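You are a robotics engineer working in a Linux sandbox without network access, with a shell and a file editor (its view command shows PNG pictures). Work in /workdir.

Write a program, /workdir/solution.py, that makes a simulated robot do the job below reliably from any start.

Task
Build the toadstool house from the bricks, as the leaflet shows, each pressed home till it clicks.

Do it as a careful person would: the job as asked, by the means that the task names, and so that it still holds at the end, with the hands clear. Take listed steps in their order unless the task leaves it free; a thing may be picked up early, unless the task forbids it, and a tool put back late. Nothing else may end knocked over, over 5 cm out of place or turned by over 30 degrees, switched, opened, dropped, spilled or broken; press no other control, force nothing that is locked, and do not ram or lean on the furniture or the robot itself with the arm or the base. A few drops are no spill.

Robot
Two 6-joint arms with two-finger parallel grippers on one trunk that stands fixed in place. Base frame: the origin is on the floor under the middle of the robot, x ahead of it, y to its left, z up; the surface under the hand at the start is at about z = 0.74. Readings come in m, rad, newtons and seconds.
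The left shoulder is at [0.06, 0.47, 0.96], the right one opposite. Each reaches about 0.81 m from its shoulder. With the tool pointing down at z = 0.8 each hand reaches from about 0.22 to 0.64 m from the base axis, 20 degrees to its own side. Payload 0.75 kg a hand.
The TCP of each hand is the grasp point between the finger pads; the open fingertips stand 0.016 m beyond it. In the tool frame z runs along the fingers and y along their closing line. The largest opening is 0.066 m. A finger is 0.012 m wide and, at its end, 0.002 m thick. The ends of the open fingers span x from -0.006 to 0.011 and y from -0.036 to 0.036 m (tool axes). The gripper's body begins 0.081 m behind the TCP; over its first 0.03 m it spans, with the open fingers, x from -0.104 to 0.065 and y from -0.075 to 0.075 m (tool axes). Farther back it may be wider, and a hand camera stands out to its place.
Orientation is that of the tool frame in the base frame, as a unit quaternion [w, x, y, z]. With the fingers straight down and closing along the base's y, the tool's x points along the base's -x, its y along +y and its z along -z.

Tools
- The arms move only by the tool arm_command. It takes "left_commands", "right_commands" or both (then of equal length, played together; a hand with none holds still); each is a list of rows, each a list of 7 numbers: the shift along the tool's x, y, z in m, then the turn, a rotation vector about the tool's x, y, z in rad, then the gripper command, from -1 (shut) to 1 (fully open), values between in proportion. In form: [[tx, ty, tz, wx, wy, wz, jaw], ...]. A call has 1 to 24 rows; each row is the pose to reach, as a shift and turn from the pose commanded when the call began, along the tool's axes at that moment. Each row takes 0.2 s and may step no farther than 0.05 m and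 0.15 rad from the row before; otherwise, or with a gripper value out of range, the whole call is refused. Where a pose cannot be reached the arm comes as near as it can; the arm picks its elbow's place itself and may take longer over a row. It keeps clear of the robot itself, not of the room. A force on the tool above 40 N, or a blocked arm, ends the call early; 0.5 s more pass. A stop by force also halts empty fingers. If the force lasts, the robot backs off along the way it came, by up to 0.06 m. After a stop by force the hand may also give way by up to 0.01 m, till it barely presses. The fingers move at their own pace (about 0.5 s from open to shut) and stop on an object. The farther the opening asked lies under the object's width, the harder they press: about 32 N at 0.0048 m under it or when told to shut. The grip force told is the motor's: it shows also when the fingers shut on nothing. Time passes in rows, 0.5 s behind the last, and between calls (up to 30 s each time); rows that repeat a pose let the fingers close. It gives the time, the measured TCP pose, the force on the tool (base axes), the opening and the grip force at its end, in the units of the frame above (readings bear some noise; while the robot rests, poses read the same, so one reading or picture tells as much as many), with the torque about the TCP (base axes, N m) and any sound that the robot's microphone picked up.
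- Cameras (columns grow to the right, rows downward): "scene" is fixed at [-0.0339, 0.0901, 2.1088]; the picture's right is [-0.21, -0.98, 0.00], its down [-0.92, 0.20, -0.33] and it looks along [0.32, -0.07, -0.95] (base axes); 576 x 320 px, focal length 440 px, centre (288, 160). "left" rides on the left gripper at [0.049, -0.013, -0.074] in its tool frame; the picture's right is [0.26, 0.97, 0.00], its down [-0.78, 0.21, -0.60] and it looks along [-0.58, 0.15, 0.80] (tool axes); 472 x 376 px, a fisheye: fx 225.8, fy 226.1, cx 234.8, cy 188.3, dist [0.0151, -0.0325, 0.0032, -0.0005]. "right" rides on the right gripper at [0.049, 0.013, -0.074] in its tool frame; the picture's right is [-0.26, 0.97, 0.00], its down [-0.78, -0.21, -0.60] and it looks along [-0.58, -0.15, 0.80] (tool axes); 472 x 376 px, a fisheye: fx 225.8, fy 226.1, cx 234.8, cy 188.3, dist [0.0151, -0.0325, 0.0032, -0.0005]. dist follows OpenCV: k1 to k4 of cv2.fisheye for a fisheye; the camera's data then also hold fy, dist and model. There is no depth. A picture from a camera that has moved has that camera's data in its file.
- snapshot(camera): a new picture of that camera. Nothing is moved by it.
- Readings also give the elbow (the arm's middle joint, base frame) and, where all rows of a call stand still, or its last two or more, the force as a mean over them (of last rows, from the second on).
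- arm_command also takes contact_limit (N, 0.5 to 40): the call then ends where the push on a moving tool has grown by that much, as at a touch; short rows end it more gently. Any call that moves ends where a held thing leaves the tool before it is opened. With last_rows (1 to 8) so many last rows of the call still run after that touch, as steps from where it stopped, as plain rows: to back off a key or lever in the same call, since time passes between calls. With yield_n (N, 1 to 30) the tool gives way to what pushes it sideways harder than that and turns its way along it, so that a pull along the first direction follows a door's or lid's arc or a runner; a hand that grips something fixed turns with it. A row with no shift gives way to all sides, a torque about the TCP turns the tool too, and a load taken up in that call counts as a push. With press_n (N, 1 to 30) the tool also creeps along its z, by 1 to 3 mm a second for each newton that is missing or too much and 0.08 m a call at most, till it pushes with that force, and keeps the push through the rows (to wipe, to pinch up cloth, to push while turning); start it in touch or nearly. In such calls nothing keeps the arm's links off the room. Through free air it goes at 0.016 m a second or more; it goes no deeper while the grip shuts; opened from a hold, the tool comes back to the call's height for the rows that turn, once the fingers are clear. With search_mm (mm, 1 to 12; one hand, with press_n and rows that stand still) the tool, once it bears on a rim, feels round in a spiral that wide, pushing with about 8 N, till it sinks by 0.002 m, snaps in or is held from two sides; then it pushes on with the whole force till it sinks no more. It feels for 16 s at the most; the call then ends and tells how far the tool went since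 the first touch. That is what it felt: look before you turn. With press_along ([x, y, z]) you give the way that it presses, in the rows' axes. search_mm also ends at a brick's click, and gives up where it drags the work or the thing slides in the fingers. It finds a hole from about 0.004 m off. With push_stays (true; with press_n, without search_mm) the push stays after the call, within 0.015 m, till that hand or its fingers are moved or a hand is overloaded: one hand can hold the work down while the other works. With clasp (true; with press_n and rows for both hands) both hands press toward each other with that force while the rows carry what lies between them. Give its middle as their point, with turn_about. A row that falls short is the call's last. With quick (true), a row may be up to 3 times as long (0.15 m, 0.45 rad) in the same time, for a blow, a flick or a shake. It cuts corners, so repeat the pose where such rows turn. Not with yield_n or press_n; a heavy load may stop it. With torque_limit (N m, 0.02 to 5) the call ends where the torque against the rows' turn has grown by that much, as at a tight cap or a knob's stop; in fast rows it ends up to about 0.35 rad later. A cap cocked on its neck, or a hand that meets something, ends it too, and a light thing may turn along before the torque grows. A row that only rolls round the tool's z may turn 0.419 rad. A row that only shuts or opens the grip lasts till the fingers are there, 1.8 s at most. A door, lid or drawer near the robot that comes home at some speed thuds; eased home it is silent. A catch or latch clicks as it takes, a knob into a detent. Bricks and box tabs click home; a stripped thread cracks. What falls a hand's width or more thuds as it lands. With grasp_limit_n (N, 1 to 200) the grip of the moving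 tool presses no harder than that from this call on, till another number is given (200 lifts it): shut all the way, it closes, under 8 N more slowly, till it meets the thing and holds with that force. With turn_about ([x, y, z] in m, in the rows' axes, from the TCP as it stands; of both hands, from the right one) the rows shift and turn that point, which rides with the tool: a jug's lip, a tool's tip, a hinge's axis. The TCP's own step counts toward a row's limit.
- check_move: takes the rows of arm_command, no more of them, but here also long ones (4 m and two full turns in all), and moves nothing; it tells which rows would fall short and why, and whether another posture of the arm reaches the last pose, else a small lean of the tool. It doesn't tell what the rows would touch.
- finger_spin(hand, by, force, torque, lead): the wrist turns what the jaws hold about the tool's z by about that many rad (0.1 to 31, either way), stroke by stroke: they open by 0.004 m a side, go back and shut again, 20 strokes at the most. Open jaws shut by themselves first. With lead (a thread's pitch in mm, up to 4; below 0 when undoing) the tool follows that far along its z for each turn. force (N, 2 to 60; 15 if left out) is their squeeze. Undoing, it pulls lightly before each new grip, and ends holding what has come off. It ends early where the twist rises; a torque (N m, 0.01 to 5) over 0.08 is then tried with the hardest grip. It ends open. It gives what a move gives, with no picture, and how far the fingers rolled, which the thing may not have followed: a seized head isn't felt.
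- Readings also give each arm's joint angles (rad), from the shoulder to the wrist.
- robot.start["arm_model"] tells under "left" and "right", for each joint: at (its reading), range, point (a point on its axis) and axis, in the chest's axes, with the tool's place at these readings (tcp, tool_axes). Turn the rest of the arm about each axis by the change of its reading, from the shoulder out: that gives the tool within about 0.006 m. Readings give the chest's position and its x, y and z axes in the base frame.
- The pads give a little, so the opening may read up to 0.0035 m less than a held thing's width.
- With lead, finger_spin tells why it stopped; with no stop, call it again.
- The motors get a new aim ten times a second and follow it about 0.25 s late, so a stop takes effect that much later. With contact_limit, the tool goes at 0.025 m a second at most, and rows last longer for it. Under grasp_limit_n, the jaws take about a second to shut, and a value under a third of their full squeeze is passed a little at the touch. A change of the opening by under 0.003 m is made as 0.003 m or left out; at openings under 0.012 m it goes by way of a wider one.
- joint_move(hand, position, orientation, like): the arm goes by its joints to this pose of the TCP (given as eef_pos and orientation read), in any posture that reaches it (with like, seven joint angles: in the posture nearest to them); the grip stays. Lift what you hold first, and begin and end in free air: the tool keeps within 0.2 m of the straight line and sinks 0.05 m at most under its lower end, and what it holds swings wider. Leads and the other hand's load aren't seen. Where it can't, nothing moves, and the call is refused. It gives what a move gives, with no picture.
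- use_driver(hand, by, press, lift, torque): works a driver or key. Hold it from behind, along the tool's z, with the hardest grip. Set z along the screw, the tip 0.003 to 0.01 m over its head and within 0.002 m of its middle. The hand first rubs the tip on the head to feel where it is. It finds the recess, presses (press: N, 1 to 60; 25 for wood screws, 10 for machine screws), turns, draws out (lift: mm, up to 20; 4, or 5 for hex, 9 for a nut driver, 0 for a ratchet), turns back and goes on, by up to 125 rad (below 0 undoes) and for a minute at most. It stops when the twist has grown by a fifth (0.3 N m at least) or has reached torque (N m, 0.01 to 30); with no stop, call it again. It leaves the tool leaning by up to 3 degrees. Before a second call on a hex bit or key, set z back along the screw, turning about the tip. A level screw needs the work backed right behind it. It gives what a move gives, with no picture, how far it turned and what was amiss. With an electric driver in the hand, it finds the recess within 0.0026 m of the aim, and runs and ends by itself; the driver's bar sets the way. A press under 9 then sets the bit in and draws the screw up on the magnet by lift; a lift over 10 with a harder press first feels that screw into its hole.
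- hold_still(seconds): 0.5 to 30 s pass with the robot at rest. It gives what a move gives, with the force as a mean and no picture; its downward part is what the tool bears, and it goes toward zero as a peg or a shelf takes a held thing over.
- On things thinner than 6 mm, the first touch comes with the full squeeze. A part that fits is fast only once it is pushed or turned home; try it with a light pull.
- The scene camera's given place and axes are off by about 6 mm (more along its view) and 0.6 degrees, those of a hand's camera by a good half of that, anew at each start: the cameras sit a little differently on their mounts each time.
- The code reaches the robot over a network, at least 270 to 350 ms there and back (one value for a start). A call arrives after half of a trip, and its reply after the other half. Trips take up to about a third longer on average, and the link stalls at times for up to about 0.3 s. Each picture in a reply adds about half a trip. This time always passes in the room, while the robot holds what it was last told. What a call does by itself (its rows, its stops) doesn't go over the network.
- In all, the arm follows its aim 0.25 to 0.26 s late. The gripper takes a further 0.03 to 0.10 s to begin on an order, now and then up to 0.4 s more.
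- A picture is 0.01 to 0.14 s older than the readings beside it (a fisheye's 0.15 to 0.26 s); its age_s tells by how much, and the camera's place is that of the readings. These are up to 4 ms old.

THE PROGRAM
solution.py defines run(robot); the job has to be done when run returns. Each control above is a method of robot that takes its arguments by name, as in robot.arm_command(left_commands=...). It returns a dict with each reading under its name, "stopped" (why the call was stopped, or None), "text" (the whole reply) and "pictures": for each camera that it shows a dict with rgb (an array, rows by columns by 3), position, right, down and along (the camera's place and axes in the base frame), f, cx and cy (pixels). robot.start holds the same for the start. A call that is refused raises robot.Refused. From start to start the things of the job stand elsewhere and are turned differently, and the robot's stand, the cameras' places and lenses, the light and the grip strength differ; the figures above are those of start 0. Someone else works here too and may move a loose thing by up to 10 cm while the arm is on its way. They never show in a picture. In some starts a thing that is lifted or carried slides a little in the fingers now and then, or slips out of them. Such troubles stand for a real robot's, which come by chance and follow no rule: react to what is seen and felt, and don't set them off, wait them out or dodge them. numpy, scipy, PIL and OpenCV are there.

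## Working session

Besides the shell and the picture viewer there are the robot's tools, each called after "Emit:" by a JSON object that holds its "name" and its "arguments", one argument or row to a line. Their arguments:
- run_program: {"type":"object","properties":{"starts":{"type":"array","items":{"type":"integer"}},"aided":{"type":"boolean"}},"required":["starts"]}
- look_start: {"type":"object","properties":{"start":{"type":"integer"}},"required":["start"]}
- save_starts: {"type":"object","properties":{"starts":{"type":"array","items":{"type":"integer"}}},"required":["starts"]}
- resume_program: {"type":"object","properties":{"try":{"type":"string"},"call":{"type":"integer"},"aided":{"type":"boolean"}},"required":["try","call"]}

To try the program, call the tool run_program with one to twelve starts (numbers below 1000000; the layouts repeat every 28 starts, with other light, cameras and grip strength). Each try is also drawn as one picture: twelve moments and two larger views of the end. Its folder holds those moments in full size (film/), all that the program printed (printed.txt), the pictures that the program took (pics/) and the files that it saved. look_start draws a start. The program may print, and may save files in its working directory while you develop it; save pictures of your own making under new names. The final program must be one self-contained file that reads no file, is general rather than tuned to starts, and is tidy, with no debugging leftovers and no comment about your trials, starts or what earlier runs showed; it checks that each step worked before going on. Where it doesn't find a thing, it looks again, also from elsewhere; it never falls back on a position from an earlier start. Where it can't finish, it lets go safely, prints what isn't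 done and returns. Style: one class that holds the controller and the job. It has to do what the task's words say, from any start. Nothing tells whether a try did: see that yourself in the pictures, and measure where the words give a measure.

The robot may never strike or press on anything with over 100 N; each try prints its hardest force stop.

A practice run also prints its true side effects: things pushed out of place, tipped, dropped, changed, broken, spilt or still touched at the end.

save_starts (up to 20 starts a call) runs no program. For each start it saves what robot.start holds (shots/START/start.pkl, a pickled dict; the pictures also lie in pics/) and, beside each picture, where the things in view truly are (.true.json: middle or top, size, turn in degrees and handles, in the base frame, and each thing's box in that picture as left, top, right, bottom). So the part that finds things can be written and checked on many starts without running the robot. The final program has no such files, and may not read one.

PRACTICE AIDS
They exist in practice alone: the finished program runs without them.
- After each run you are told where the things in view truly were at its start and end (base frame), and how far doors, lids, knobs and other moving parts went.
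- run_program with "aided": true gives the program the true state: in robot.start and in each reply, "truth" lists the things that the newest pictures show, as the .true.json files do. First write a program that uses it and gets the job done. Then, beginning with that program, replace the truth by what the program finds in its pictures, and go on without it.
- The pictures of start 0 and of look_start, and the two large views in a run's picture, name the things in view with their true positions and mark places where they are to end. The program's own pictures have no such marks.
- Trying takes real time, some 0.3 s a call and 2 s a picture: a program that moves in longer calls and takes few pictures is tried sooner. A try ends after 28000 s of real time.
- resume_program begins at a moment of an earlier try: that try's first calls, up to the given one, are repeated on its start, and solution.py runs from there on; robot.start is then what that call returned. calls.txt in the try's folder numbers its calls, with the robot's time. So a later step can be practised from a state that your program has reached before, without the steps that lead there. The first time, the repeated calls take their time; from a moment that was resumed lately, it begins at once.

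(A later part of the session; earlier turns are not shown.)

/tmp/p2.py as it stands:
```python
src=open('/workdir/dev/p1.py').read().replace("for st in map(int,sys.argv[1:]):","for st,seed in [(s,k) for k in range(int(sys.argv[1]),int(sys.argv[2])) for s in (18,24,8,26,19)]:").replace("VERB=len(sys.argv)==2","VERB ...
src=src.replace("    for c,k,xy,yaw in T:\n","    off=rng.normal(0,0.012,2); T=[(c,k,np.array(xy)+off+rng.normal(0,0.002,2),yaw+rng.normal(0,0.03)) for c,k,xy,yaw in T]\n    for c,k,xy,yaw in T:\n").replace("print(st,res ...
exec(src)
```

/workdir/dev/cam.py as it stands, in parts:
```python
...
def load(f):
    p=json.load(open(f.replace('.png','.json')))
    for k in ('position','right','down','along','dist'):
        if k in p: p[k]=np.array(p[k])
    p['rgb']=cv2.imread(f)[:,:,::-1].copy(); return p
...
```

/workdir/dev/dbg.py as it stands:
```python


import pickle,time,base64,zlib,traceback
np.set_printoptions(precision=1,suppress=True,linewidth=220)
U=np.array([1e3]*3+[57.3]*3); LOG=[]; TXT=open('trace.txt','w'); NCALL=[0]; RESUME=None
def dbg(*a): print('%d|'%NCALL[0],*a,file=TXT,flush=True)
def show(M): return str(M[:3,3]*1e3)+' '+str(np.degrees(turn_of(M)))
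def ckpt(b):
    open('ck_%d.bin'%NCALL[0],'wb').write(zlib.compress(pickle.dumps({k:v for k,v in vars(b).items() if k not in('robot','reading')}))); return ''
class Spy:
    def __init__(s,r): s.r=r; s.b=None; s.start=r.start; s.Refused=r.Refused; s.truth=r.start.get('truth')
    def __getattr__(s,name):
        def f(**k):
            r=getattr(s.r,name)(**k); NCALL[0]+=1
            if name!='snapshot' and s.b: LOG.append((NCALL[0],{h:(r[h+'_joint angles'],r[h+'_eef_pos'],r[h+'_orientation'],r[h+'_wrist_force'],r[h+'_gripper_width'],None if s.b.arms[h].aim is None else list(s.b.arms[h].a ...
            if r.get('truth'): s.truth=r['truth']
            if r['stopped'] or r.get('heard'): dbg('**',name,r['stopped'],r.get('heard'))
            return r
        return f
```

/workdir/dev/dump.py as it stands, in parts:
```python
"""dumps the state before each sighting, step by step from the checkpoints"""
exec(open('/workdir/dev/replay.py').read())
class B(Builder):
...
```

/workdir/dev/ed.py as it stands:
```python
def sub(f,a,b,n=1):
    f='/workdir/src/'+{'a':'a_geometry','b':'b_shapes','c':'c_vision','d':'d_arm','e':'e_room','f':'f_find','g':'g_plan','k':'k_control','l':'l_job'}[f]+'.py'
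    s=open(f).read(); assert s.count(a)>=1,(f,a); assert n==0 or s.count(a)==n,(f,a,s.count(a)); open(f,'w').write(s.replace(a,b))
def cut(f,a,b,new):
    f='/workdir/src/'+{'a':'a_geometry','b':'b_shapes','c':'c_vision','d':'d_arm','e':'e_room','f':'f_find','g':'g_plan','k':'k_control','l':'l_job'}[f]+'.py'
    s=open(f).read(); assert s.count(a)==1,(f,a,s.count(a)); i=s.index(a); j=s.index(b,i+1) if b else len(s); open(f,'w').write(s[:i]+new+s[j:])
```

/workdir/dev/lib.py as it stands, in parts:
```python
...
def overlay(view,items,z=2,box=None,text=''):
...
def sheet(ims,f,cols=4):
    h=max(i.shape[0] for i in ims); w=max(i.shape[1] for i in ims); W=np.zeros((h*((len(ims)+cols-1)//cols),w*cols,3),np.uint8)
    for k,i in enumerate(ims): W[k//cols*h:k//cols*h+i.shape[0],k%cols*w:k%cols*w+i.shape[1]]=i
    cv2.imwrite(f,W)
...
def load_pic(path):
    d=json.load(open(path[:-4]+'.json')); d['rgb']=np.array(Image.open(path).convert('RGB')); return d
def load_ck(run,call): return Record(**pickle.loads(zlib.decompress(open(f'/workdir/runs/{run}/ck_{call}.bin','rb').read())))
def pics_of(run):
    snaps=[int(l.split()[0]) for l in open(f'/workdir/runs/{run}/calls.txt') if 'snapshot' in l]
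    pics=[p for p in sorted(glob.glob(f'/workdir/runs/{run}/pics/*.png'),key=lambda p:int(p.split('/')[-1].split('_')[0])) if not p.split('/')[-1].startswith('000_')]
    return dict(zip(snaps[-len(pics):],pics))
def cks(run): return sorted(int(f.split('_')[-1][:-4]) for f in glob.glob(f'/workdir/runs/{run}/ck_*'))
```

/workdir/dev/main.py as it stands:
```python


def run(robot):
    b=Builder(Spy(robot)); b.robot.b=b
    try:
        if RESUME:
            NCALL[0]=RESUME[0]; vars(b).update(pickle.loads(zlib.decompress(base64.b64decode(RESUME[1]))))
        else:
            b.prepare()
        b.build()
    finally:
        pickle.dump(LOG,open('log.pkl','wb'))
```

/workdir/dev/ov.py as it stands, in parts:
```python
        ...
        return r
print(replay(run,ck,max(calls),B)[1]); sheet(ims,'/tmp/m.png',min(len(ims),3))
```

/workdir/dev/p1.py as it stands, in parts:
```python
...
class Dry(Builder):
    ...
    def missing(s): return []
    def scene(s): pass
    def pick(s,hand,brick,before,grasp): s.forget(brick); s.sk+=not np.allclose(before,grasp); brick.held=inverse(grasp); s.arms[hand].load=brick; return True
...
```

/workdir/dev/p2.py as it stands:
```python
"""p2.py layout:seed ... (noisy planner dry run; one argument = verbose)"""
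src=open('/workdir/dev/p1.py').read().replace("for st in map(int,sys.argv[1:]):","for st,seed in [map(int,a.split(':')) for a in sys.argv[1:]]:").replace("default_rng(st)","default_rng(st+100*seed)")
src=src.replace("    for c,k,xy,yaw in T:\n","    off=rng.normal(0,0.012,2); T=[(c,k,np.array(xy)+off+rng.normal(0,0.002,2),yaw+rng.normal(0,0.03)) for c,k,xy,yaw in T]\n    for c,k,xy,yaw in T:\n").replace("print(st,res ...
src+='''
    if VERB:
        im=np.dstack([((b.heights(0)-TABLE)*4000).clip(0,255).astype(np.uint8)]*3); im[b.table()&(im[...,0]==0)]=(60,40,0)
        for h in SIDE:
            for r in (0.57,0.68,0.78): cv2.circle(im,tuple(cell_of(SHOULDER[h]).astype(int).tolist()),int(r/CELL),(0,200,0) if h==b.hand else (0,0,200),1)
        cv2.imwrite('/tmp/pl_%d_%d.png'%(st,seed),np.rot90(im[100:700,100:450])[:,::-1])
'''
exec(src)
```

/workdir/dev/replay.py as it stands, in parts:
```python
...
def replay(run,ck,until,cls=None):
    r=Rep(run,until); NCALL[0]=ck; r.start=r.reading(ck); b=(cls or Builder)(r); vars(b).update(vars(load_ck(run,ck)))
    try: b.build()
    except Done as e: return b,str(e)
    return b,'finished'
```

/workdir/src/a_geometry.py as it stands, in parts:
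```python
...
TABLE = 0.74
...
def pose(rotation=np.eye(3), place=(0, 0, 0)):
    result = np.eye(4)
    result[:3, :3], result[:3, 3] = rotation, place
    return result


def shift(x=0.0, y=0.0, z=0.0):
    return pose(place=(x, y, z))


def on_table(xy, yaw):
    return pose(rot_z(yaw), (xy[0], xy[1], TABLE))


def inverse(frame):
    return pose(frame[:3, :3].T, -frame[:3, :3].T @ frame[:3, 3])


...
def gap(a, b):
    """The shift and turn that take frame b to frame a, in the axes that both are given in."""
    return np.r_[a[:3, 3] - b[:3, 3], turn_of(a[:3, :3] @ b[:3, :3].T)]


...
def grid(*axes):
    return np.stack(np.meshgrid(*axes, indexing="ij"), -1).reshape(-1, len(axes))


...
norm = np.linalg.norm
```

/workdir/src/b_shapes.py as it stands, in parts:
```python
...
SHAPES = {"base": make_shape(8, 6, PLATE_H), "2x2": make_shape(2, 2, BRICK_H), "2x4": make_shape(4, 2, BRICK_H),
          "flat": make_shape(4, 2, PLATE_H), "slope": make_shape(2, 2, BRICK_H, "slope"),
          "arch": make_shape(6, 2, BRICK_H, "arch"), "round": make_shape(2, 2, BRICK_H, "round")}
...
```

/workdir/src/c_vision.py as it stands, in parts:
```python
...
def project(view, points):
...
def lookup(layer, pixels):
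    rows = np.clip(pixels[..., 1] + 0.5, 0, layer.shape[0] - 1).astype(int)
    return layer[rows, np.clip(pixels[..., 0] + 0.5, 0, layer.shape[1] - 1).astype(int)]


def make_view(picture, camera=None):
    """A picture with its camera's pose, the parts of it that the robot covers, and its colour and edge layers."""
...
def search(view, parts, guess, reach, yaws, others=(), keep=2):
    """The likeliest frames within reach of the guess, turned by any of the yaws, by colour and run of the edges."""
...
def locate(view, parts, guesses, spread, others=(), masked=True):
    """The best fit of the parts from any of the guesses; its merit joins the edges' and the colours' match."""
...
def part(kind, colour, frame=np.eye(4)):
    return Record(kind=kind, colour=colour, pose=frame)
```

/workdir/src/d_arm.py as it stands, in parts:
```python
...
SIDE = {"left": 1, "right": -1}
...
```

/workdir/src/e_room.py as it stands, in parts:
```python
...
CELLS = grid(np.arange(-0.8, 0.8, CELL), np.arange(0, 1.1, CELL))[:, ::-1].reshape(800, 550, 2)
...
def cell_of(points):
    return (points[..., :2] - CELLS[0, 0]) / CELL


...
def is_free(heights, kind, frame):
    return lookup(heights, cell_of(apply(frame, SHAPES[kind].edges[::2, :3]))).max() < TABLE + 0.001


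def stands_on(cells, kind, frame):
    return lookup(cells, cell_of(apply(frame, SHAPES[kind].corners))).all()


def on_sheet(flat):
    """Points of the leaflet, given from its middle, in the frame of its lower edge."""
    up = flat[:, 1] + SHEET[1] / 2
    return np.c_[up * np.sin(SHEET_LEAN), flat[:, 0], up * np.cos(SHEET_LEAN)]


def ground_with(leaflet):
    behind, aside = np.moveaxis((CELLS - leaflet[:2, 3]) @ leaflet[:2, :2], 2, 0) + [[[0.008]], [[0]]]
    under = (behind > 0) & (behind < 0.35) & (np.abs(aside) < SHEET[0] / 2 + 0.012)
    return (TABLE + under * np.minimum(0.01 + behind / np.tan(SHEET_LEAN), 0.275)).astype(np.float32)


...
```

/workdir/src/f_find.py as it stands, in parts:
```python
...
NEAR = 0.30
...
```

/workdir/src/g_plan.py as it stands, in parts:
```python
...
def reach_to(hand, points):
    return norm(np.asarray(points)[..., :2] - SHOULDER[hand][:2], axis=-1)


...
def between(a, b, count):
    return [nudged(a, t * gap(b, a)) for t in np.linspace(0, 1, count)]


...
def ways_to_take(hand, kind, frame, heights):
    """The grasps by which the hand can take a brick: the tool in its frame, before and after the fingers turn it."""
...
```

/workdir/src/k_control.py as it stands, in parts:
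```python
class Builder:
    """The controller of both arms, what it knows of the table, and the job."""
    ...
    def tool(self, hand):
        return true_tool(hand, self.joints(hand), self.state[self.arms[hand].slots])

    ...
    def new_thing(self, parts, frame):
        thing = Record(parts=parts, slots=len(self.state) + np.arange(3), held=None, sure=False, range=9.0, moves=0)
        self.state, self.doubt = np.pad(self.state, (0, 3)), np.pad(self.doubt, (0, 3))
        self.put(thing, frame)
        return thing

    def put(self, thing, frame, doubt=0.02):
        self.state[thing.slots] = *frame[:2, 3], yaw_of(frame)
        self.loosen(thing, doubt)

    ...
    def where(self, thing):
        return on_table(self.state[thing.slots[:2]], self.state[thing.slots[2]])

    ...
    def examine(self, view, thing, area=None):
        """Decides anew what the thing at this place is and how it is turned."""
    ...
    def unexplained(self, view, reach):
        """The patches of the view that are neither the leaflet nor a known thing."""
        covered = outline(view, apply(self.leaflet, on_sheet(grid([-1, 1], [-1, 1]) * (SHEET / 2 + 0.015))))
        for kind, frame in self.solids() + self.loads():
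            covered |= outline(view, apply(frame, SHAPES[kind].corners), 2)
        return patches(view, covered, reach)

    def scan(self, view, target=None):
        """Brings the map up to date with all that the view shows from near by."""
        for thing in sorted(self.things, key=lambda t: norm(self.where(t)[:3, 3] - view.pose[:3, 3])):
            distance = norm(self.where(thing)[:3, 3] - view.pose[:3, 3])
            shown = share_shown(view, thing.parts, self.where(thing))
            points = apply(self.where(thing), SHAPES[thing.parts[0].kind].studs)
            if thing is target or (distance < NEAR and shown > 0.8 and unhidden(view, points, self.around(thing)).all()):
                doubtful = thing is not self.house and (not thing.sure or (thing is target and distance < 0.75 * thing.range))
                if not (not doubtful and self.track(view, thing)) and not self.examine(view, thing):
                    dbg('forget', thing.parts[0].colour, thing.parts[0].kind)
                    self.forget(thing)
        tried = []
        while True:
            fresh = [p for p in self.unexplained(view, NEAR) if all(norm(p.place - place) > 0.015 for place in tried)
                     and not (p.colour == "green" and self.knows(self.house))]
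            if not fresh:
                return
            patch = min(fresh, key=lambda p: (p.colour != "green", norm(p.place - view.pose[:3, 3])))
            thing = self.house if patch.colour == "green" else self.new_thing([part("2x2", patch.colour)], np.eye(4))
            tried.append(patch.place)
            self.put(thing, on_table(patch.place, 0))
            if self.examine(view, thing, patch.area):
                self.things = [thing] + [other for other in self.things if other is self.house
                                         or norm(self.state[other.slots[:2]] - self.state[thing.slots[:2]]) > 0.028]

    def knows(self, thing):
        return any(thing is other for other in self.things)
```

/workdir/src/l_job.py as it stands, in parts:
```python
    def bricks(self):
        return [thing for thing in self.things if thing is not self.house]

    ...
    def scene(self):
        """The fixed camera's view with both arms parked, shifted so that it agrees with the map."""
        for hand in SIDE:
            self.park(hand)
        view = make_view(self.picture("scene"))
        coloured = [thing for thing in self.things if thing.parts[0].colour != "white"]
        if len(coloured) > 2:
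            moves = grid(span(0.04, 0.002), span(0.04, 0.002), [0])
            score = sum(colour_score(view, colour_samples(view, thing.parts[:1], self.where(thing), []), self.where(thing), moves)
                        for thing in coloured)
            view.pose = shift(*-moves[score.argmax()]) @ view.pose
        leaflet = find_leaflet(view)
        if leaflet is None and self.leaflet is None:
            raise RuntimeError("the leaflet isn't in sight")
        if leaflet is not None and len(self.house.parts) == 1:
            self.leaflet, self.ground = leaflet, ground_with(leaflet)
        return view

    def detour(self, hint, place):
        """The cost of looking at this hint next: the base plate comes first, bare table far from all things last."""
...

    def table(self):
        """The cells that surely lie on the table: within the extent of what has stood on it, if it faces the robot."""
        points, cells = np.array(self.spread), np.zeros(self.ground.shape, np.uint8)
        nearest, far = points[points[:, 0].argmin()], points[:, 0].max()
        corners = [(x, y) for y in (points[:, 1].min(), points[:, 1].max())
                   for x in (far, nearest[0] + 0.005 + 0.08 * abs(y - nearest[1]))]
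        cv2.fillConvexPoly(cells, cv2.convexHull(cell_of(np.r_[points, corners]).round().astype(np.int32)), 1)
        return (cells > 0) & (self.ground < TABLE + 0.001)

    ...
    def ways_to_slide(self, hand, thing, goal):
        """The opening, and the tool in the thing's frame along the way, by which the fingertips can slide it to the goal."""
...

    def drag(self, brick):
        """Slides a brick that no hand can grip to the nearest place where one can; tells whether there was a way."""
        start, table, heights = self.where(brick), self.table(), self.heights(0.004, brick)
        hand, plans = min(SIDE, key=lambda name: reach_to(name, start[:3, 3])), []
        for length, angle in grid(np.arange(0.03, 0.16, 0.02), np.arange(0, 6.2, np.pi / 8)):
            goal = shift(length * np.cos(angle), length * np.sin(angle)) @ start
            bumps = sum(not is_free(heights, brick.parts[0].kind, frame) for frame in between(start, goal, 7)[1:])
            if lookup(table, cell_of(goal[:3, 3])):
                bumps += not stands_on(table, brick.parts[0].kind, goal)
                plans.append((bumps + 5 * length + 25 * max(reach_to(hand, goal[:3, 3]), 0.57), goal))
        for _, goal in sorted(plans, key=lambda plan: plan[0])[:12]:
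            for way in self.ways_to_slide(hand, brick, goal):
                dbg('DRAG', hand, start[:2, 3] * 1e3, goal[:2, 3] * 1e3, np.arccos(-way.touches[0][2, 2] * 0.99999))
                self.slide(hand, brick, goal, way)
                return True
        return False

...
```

```bash
cd /workdir; export OMP_NUM_THREADS=1 OPENBLAS_NUM_THREADS=1; cat > /tmp/e.py <<'E'
exec(open('/workdir/dev/ed.py').read())
cut('l','    def table(self):','        return (cells > 0)','''    def table(self):
        """The cells that surely lie on the table: those among the points that are known to."""
        cells = np.zeros(self.ground.shape, np.uint8)
        cv2.fillConvexPoly(cells, cv2.convexHull(cell_of(np.array(self.spread)).round().astype(np.int32)), 1)
''')
sub('l','''            self.leaflet, self.ground = leaflet, ground_with(leaflet)
''','''            self.leaflet, self.ground = leaflet, ground_with(leaflet)
        if self.spread and self.hand is None:
            self.spread += table_corners(view, np.array(self.spread))
''')
sub('e','''def on_sheet(flat):''','''def table_corners(view, points):
    """Corners round these points of a table that faces the robot, as far to each side as the top is seen to run on."""
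    nearest, far, corners = points[points[:, 0].argmin()], points[:, 0].max(), []
    for side in (-1, 1):
        aside = side * ((side * points[:, 1]).max() + np.arange(0, 0.24, 0.004))
        pixels = project(view, grid(np.linspace(nearest[0] + 0.03, far, 30), aside, [TABLE])).reshape(30, -1, 2)
        shade = np.log(lookup(view.image, pixels) + 20)
        change = np.abs(shade[:, 6:] - shade[:, :-6]).max(2) + ~lookup(view.clear, pixels[:, 6:])
        y = aside[max(np.r_[np.percentile(change, 65, axis=0) > 0.05, True].argmax() - 6, 0)]
        corners += [(far, y), (nearest[0] + 0.005 + 0.08 * abs(y - nearest[1]), y)]
    return corners


def on_sheet(flat):''')
# phantoms
cut('k','        tried = []\n        while True:','    def knows(','''        self.discover(view)
        if self.knows(self.house):
            base = inverse(self.where(self.house))
            self.things = [self.house] + [brick for brick in self.bricks() if (
                np.abs((base @ self.where(brick))[:2, 3]) > SHAPES["base"].half).any()]

    def discover(self, view):
        """Adds to the map what the view shows from near by and no known thing explains."""
        tried = []
        while True:
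            fresh = [p for p in self.unexplained(view, NEAR) if all(norm(p.place - place) > 0.015 for place in tried)
                     and not (p.colour == "green" and self.knows(self.house))]
            if not fresh:
                return
            patch = min(fresh, key=lambda p: (p.colour != "green", norm(p.place - view.pose[:3, 3])))
            thing = self.house if patch.colour == "green" else self.new_thing([part("2x2", patch.colour)], np.eye(4))
            tried.append(patch.place)
            self.put(thing, on_table(patch.place, 0))
            if self.examine(view, thing, patch.area):
                self.things = [thing] + [other for other in self.things if other is self.house
                                         or norm(self.state[other.slots[:2]] - self.state[thing.slots[:2]]) > 0.028]

''')
cut('l','    def drag(self, brick):','            for way in self.ways_to_slide(hand, brick, goal):','''    def drag(self, brick):
        """Slides a brick that no hand can grip toward a place where one can; tells whether there was a way."""
        kind, start, table, heights = brick.parts[0].kind, self.where(brick), self.table(), self.heights(0.004, brick)
        hand, plans = min(SIDE, key=lambda name: reach_to(name, start[:3, 3])), []
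        far = max(reach_to(hand, start[:3, 3]), 0.57)
        for length, angle in grid(np.arange(0.03, 0.16, 0.02), np.arange(0, 6.2, np.pi / 8)):
            goal = shift(length * np.cos(angle), length * np.sin(angle)) @ start
            bumps = sum(not is_free(heights, kind, frame) for frame in between(start, goal, 7)[1:])
            gain = far - max(reach_to(hand, goal[:3, 3]), 0.57)
            if stands_on(table, kind, goal) and (gain > 0.02 or (not bumps and any(ways_to_take(hand, kind, goal, heights)))):
                plans.append((bumps + 5 * length - 25 * gain, goal))
        for _, goal in sorted(plans, key=lambda plan: plan[0])[:12]:
''')
E
python /tmp/e.py
sed -i 's/    def scene(s): pass/    def scene(s):\n        if s.hand is None: s.spread+=table_corners(make_view(start["pictures"]["scene"]),np.array(s.spread))/' dev/p1.py
cat > /tmp/tb.py <<'E'
exec(open('/workdir/dev/replay.py').read())
ims=[]
runs=[r.split('/')[-1] for r in sorted(glob.glob('/workdir/runs/03[1235]_*'))]
for run in runs:
    st=int(run.split('start')[1])
    P=pics_of(run); b=load_ck(run,cks(run)[1]); n=[i for i in P if 'scene' in P[i]][1]
    v=make_view(load_pic(P[n])); floor=np.dstack([CELLS,np.full(CELLS.shape[:2],TABLE)])[::3,::3]
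    im=np.ascontiguousarray(lookup(v.lens['rgb'],project(v,floor))[:,:,::-1])
    sp=np.array(b.spread); sp=np.r_[sp,table_corners(v,sp)]
    cv2.polylines(im,[cv2.convexHull((cell_of(sp)/3).round().astype(np.int32))],True,(255,0,255),1)
    im=np.ascontiguousarray(np.rot90(im[:,20:145])[:,::-1]); cv2.putText(im,str(st),(5,20),0,0.6,(0,255,255),2); ims.append(im)
print(len(ims)); sheet(ims,'/tmp/m.png',6)
E
python /tmp/tb.py
```

```text
48
```

View /tmp/m.png

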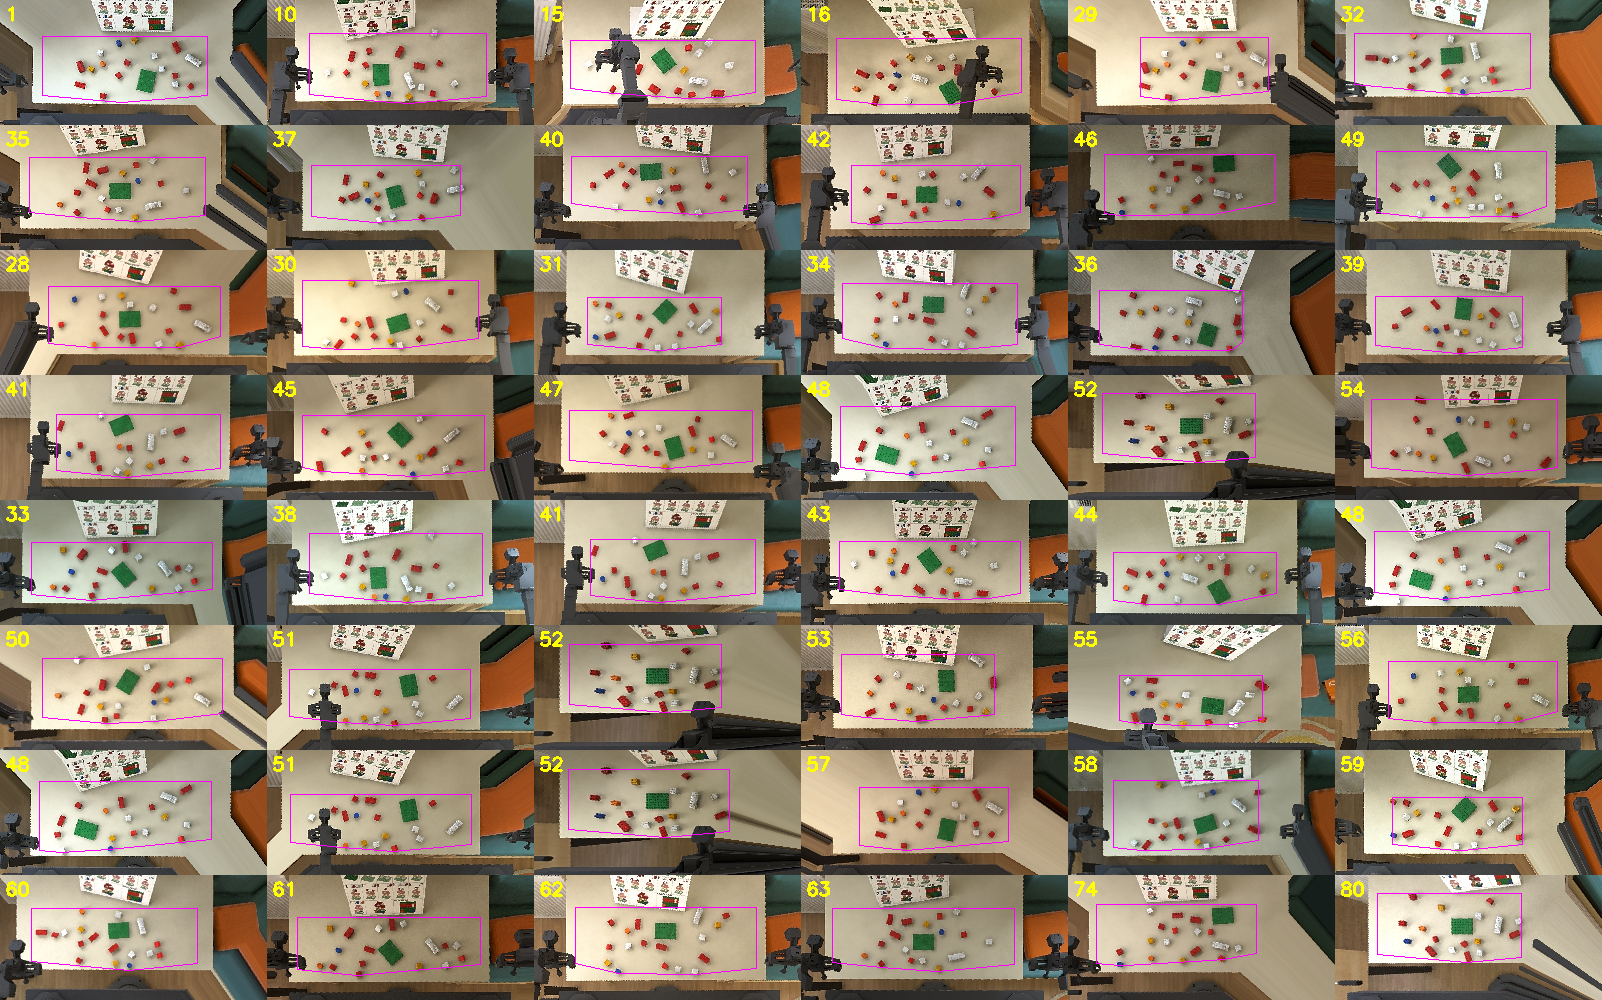

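```bash
cd /workdir; export OMP_NUM_THREADS=1 OPENBLAS_NUM_THREADS=1; python - <<'E'
# true places of the rounds (from real tries) for the dry run
import pickle,glob,re,numpy as np
A=pickle.load(open('dev/layouts.pkl','rb')); n=0
for f in sorted(glob.glob('runs/03[1235]_*/trace.txt')):
    st=int(f.split('start')[1].split('/')[0])%28
    m=next(l for l in open(f) if '| MAP' in l)
    for c,name in (('orange','oround'),('blue','bround')):
        g=re.search(name+r"', \[(-?\d+), (-?\d+)\]",m)
        if g and not any(t[:2]==(c,'round') for t in A[st]): A[st]=list(A[st])+[(c,'round',np.array([int(g[1]),int(g[2])])/1000,0.3)]; n+=1
pickle.dump(A,open('dev/layouts.pkl','wb')); print(n,[len(A[s]) for s in range(28)])
E
(python dev/p1.py $(seq 0 27) > /tmp/o1 2>&1 & python dev/p2.py $(for k in $(seq 1 12); do echo 18:$k 24:$k; done) > /tmp/o2 2>&1; wait); cut -c1-110 /tmp/o1 /tmp/o2
```

```text
55 [18, 18, 18, 18, 18, 18, 18, 18, 18, 18, 18, 18, 18, 18, 18, 18, 18, 18, 18, 18, 18, 18, 18, 18, 18, 18, 18, 18]
0 ok right [ 420. -120.] r 0.50 relay/drag/slide [11, 0, 1] skew 0 0.14 t 4
1 ok right [420. -80.] r 0.53 relay/drag/slide [10, 0, 1] skew 1 0.04 t 4
2 ok left [440. 100.] r 0.53 relay/drag/slide [9, 0, 1] skew 0 0.11 t 3
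3 ok left [400. 100.] r 0.50 relay/drag/slide [8, 0, 1] skew 0 0.13 t 4
4 ok left [420. 140.] r 0.49 relay/drag/slide [7, 0, 1] skew 0 0.12 t 3
5 ok left [414.  56.] r 0.54 relay/drag/slide [9, 0, 0] skew 0 0.00 t 4
6 ok left [400. 120.] r 0.49 relay/drag/slide [10, 0, 1] skew 0 0.17 t 5
7 ok left [460. 120.] r 0.53 relay/drag/slide [9, 0, 1] skew 1 0.05 t 4
8 ok left [400.  80.] r 0.52 relay/drag/slide [8, 0, 1] skew 0 0.12 t 11
9 ok left [420.  80.] r 0.53 relay/drag/slide [10, 0, 1] skew 0 0.04 t 5
10 ok left [397. 103.] r 0.50 relay/drag/slide [10, 0, 0] skew 0 0.00 t 5
11 ok left [500. 240.] r 0.50 relay/drag/slide [8, 0, 1] skew 0 0.21 t 4
12 ok left [440. 160.] r 0.49 relay/drag/slide [10, 0, 1] skew 0 0.16 t 4
13 ok left [480. 200.] r 0.50 relay/drag/slide [7, 0, 1] skew 0 0.15 t 4
14 ok left [460. 120.] r 0.53 relay/drag/slide [10, 0, 1] skew 0 0.09 t 4
15 ok left [440. 120.] r 0.52 relay/drag/slide [9, 0, 1] skew 0 0.12 t 4
16 ok left [400.  60.] r 0.53 relay/drag/slide [8, 0, 1] skew 0 0.20 t 5
17 ok left [400.  60.] r 0.53 relay/drag/slide [10, 0, 1] skew 0 0.14 t 8
18 ok right [ 520. -220.] r 0.52 relay/drag/slide [16, 1, 1] skew 1 0.14 t 12
19 ok right [ 420. -120.] r 0.50 relay/drag/slide [12, 0, 1] skew 1 0.07 t 4
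20 ok left [396. 280.] r 0.39 relay/drag/slide [9, 0, 0] skew 0 0.00 t 4
21 ok left [580. 520.] r 0.52 relay/drag/slide [8, 0, 1] skew 0 0.41 t 3
22 ok left [420.  80.] r 0.53 relay/drag/slide [8, 0, 1] skew 0 0.11 t 5
23 ok left [440. 140.] r 0.50 relay/drag/slide [5, 0, 1] skew 0 0.21 t 3
24 ok left [500. 200.] r 0.52 relay/drag/slide [12, 0, 1] skew 2 0.17 t 17
25 ok right [ 500. -220.] r 0.51 relay/drag/slide [9, 0, 1] skew 0 0.15 t 4
26 ok left [435.  72.] r 0.55 relay/drag/slide [9, 1, 0] skew 0 0.00 t 5
27 ok left [400.  60.] r 0.53 relay/drag/slide [7, 0, 1] skew 0 0.12 t 7
18 1 [-6.  6.] ok right [ 520. -220.] r 0.52 relay/drag/slide [14, 1, 1] skew 0 0.13 t 6
24 1 [-4. -7.] ok left [500. 180.] r 0.53 relay/drag/slide [13, 0, 1] skew 1 0.16 t 14
18 2 [ 14. -11.] ok right [ 540. -240.] r 0.53 relay/drag/slide [16, 1, 1] skew 1 0.14 t 13
24 2 [-4. -1.] ok left [500. 180.] r 0.53 relay/drag/slide [11, 0, 1] skew 2 0.16 t 14
18 3 [6. 3.] ok right [ 520. -220.] r 0.52 relay/drag/slide [16, 1, 1] skew 1 0.14 t 15
24 3 [-18.  33.] ok left [480. 220.] r 0.49 relay/drag/slide [11, 0, 1] skew 2 0.16 t 5
18 4 [-10. -14.] ok right [ 520. -220.] r 0.52 relay/drag/slide [13, 0, 1] skew 2 0.12 t 5
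24 4 [-23.   1.] ok left [500. 180.] r 0.53 relay/drag/slide [11, 0, 1] skew 0 0.14 t 11
18 5 [-14.   8.] ok right [ 520. -220.] r 0.52 relay/drag/slide [14, 0, 1] skew 1 0.13 t 4
24 5 [ 0. 16.] ok left [500. 200.] r 0.52 relay/drag/slide [11, 0, 1] skew 3 0.16 t 14
18 6 [-8. 17.] ok right [ 480. -160.] r 0.52 relay/drag/slide [17, 0, 1] skew 1 0.15 t 9
24 6 [-3.  5.] the brick can't be fetched left [500. 200.] r 0.52 relay/drag/slide [26, 0, 1] skew 1 0.17 t 55
18 7 [12.  6.] ok right [ 520. -240.] r 0.51 relay/drag/slide [14, 1, 1] skew 1 0.16 t 8
24 7 [-11. -11.] ok left [480. 180.] r 0.51 relay/drag/slide [14, 0, 1] skew 2 0.17 t 20
18 8 [5. 3.] ok right [ 520. -240.] r 0.51 relay/drag/slide [14, 1, 1] skew 1 0.16 t 7
24 8 [-17. -18.] ok left [480. 180.] r 0.51 relay/drag/slide [14, 0, 1] skew 0 0.17 t 18
18 9 [ 2. -6.] ok right [ 520. -220.] r 0.52 relay/drag/slide [16, 1, 1] skew 1 0.14 t 13
24 9 [ 2. 14.] ok left [500. 200.] r 0.52 relay/drag/slide [12, 0, 1] skew 2 0.16 t 15
18 10 [10. 15.] ok right [ 480. -160.] r 0.52 relay/drag/slide [18, 1, 1] skew 2 0.17 t 20
24 10 [-5. -2.] ok left [500. 180.] r 0.53 relay/drag/slide [11, 0, 1] skew 1 0.16 t 18
18 11 [ 0. 17.] ok right [ 460. -160.] r 0.51 relay/drag/slide [17, 1, 1] skew 2 0.17 t 22
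24 11 [-4.  7.] the brick can't be fetched left [500. 200.] r 0.52 relay/drag/slide [26, 0, 1] skew 1 0.16 t 6
18 12 [ -3. -11.] ok right [ 500. -200.] r 0.52 relay/drag/slide [14, 1, 1] skew 1 0.14 t 7
24 12 [12.  7.] the red slope can't be reached left [500. 180.] r 0.53 relay/drag/slide [11, 0, 1] skew 1 0.15
```

```bash
cd /workdir; export OMP_NUM_THREADS=1 OPENBLAS_NUM_THREADS=1; cat > /tmp/bl.py <<'E'
exec(open('/workdir/dev/replay.py').read())
run='035_start74'; ims=[]; T0=tinted
class B(Builder):
    def sight(s,hand,brick):
        global tinted
        n=NCALL[0]+1; pic=load_pic(s.robot.pics[n]); tool=s.tool(hand); v=make_view(pic,tool@s.arms[hand].mount)
        for name,f in (('gate',T0),('none',lambda v,val,c: np.ones(val.shape[:2],bool))):
            tinted=f; fit=locate(v,brick.parts,[tool@brick.held],[0.003,0.001,0.003,0.002,0.0015,0.01],masked=False); print(n,name,round(fit.match,2),gap(inverse(tool)@fit.pose,brick.held)*U,v.table)
            ims.append(overlay(v,[(brick.parts,fit.pose,(),False)],4,(170,70,320,220),name))
        tinted=T0
        return Builder.sight(s,hand,brick)
print(replay(run,815,841,B)[1]); sheet(ims,'/tmp/m.png',4)
E
python /tmp/bl.py
```

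```text
838 gate 0.33 [ 0.7 -0.1 -1.  -0.  -0.  -0. ] [146.1 134.1 104. ]
838 none 0.34 [ 0.7 -0.1 -0.9  0.  -0.   0. ] [146.1 134.1 104. ]
840 gate 0.34 [ 0.4 -0.  -0.7 -0.  -0.  -0. ] [124.7 113.7  87.2]
840 none 0.36 [ 0.4 -0.  -0.7 -0.  -0.  -0. ] [124.7 113.7  87.2]
With 16 of 17 bricks built in: the brick isn't seen in the fingers
end
```

View /tmp/m.png

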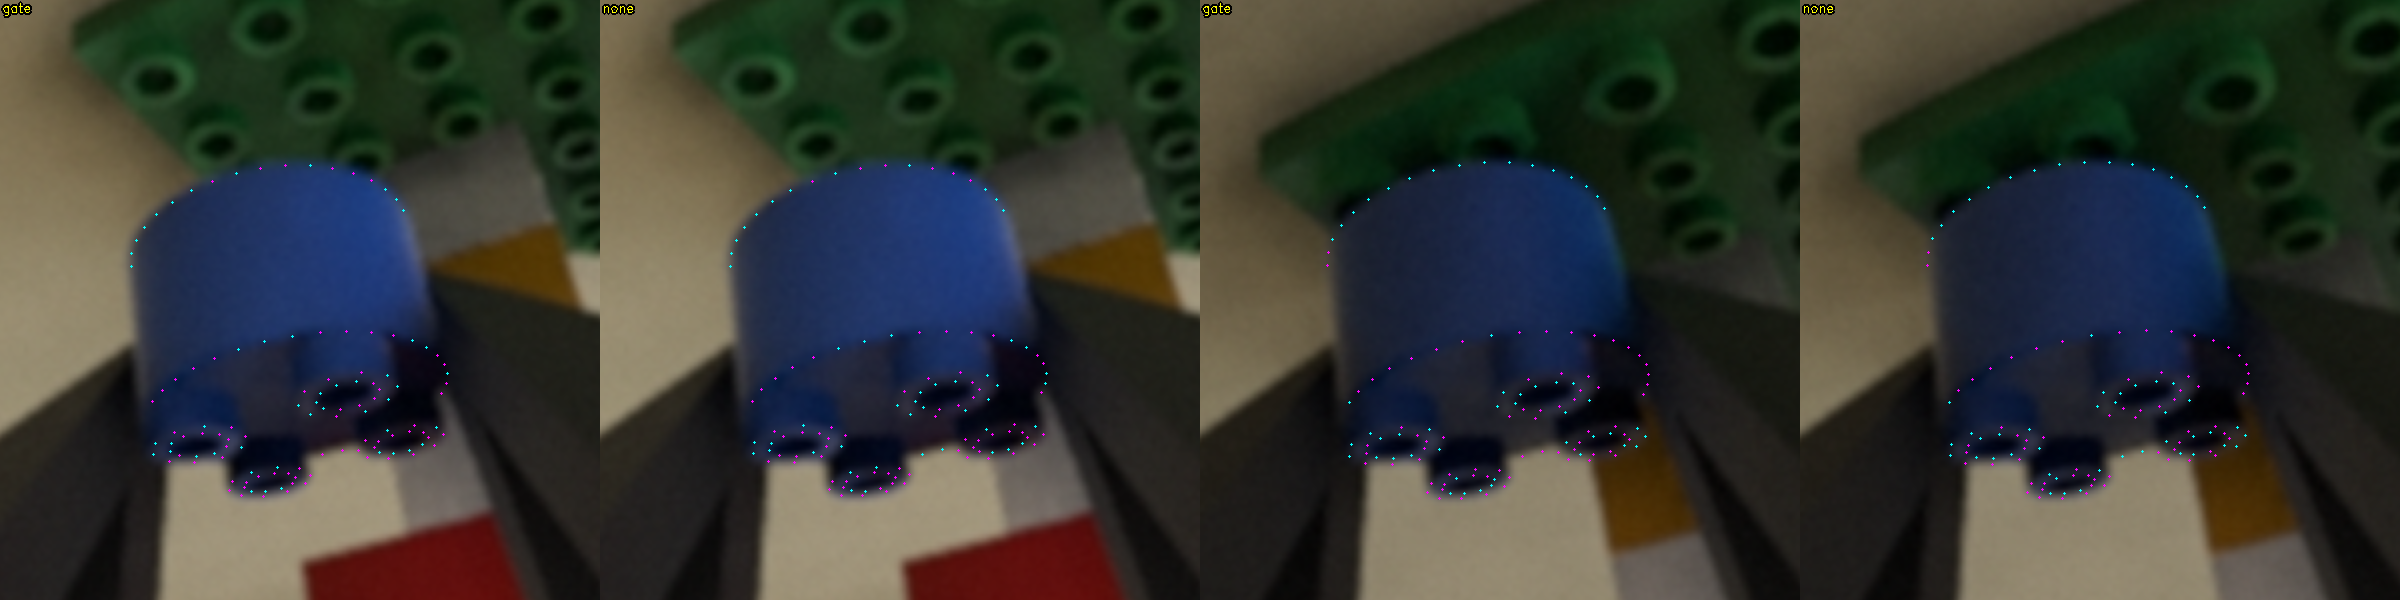

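```bash
cd /workdir; ls; wc -l src/*; cat dev/mk.sh; cat dev/ed.py
```

```text
__pycache__
bak
dev
pics
runs
shots
solution.py
src
start0
    80 src/a_geometry.py
    83 src/b_shapes.py
   213 src/c_vision.py
   106 src/d_arm.py
    98 src/e_room.py
    79 src/f_find.py
   124 src/g_plan.py
   426 src/k_control.py
   660 src/l_job.py
  1869 total
#!/bin/sh
# mk.sh [run_dir call]
cd /workdir && cat src/[a-z]_*.py dev/dbg.py dev/main.py > solution.py
if [ -n "$2" ]; then echo "RESUME=($2,'$(base64 -w0 runs/$1/ck_$2.bin)')" >> solution.py; fi
if [ -n "$3" ]; then cat $3 >> solution.py; fi
python -m py_compile solution.py && wc solution.py
def sub(f,a,b,n=1):
    f='/workdir/src/'+{'a':'a_geometry','b':'b_shapes','c':'c_vision','d':'d_arm','e':'e_room','f':'f_find','g':'g_plan','k':'k_control','l':'l_job'}[f]+'.py'
    s=open(f).read(); assert s.count(a)>=1,(f,a); assert n==0 or s.count(a)==n,(f,a,s.count(a)); open(f,'w').write(s.replace(a,b))
def cut(f,a,b,new):
    f='/workdir/src/'+{'a':'a_geometry','b':'b_shapes','c':'c_vision','d':'d_arm','e':'e_room','f':'f_find','g':'g_plan','k':'k_control','l':'l_job'}[f]+'.py'
    s=open(f).read(); assert s.count(a)==1,(f,a,s.count(a)); i=s.index(a); j=s.index(b,i+1) if b else len(s); open(f,'w').write(s[:i]+new+s[j:])
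```

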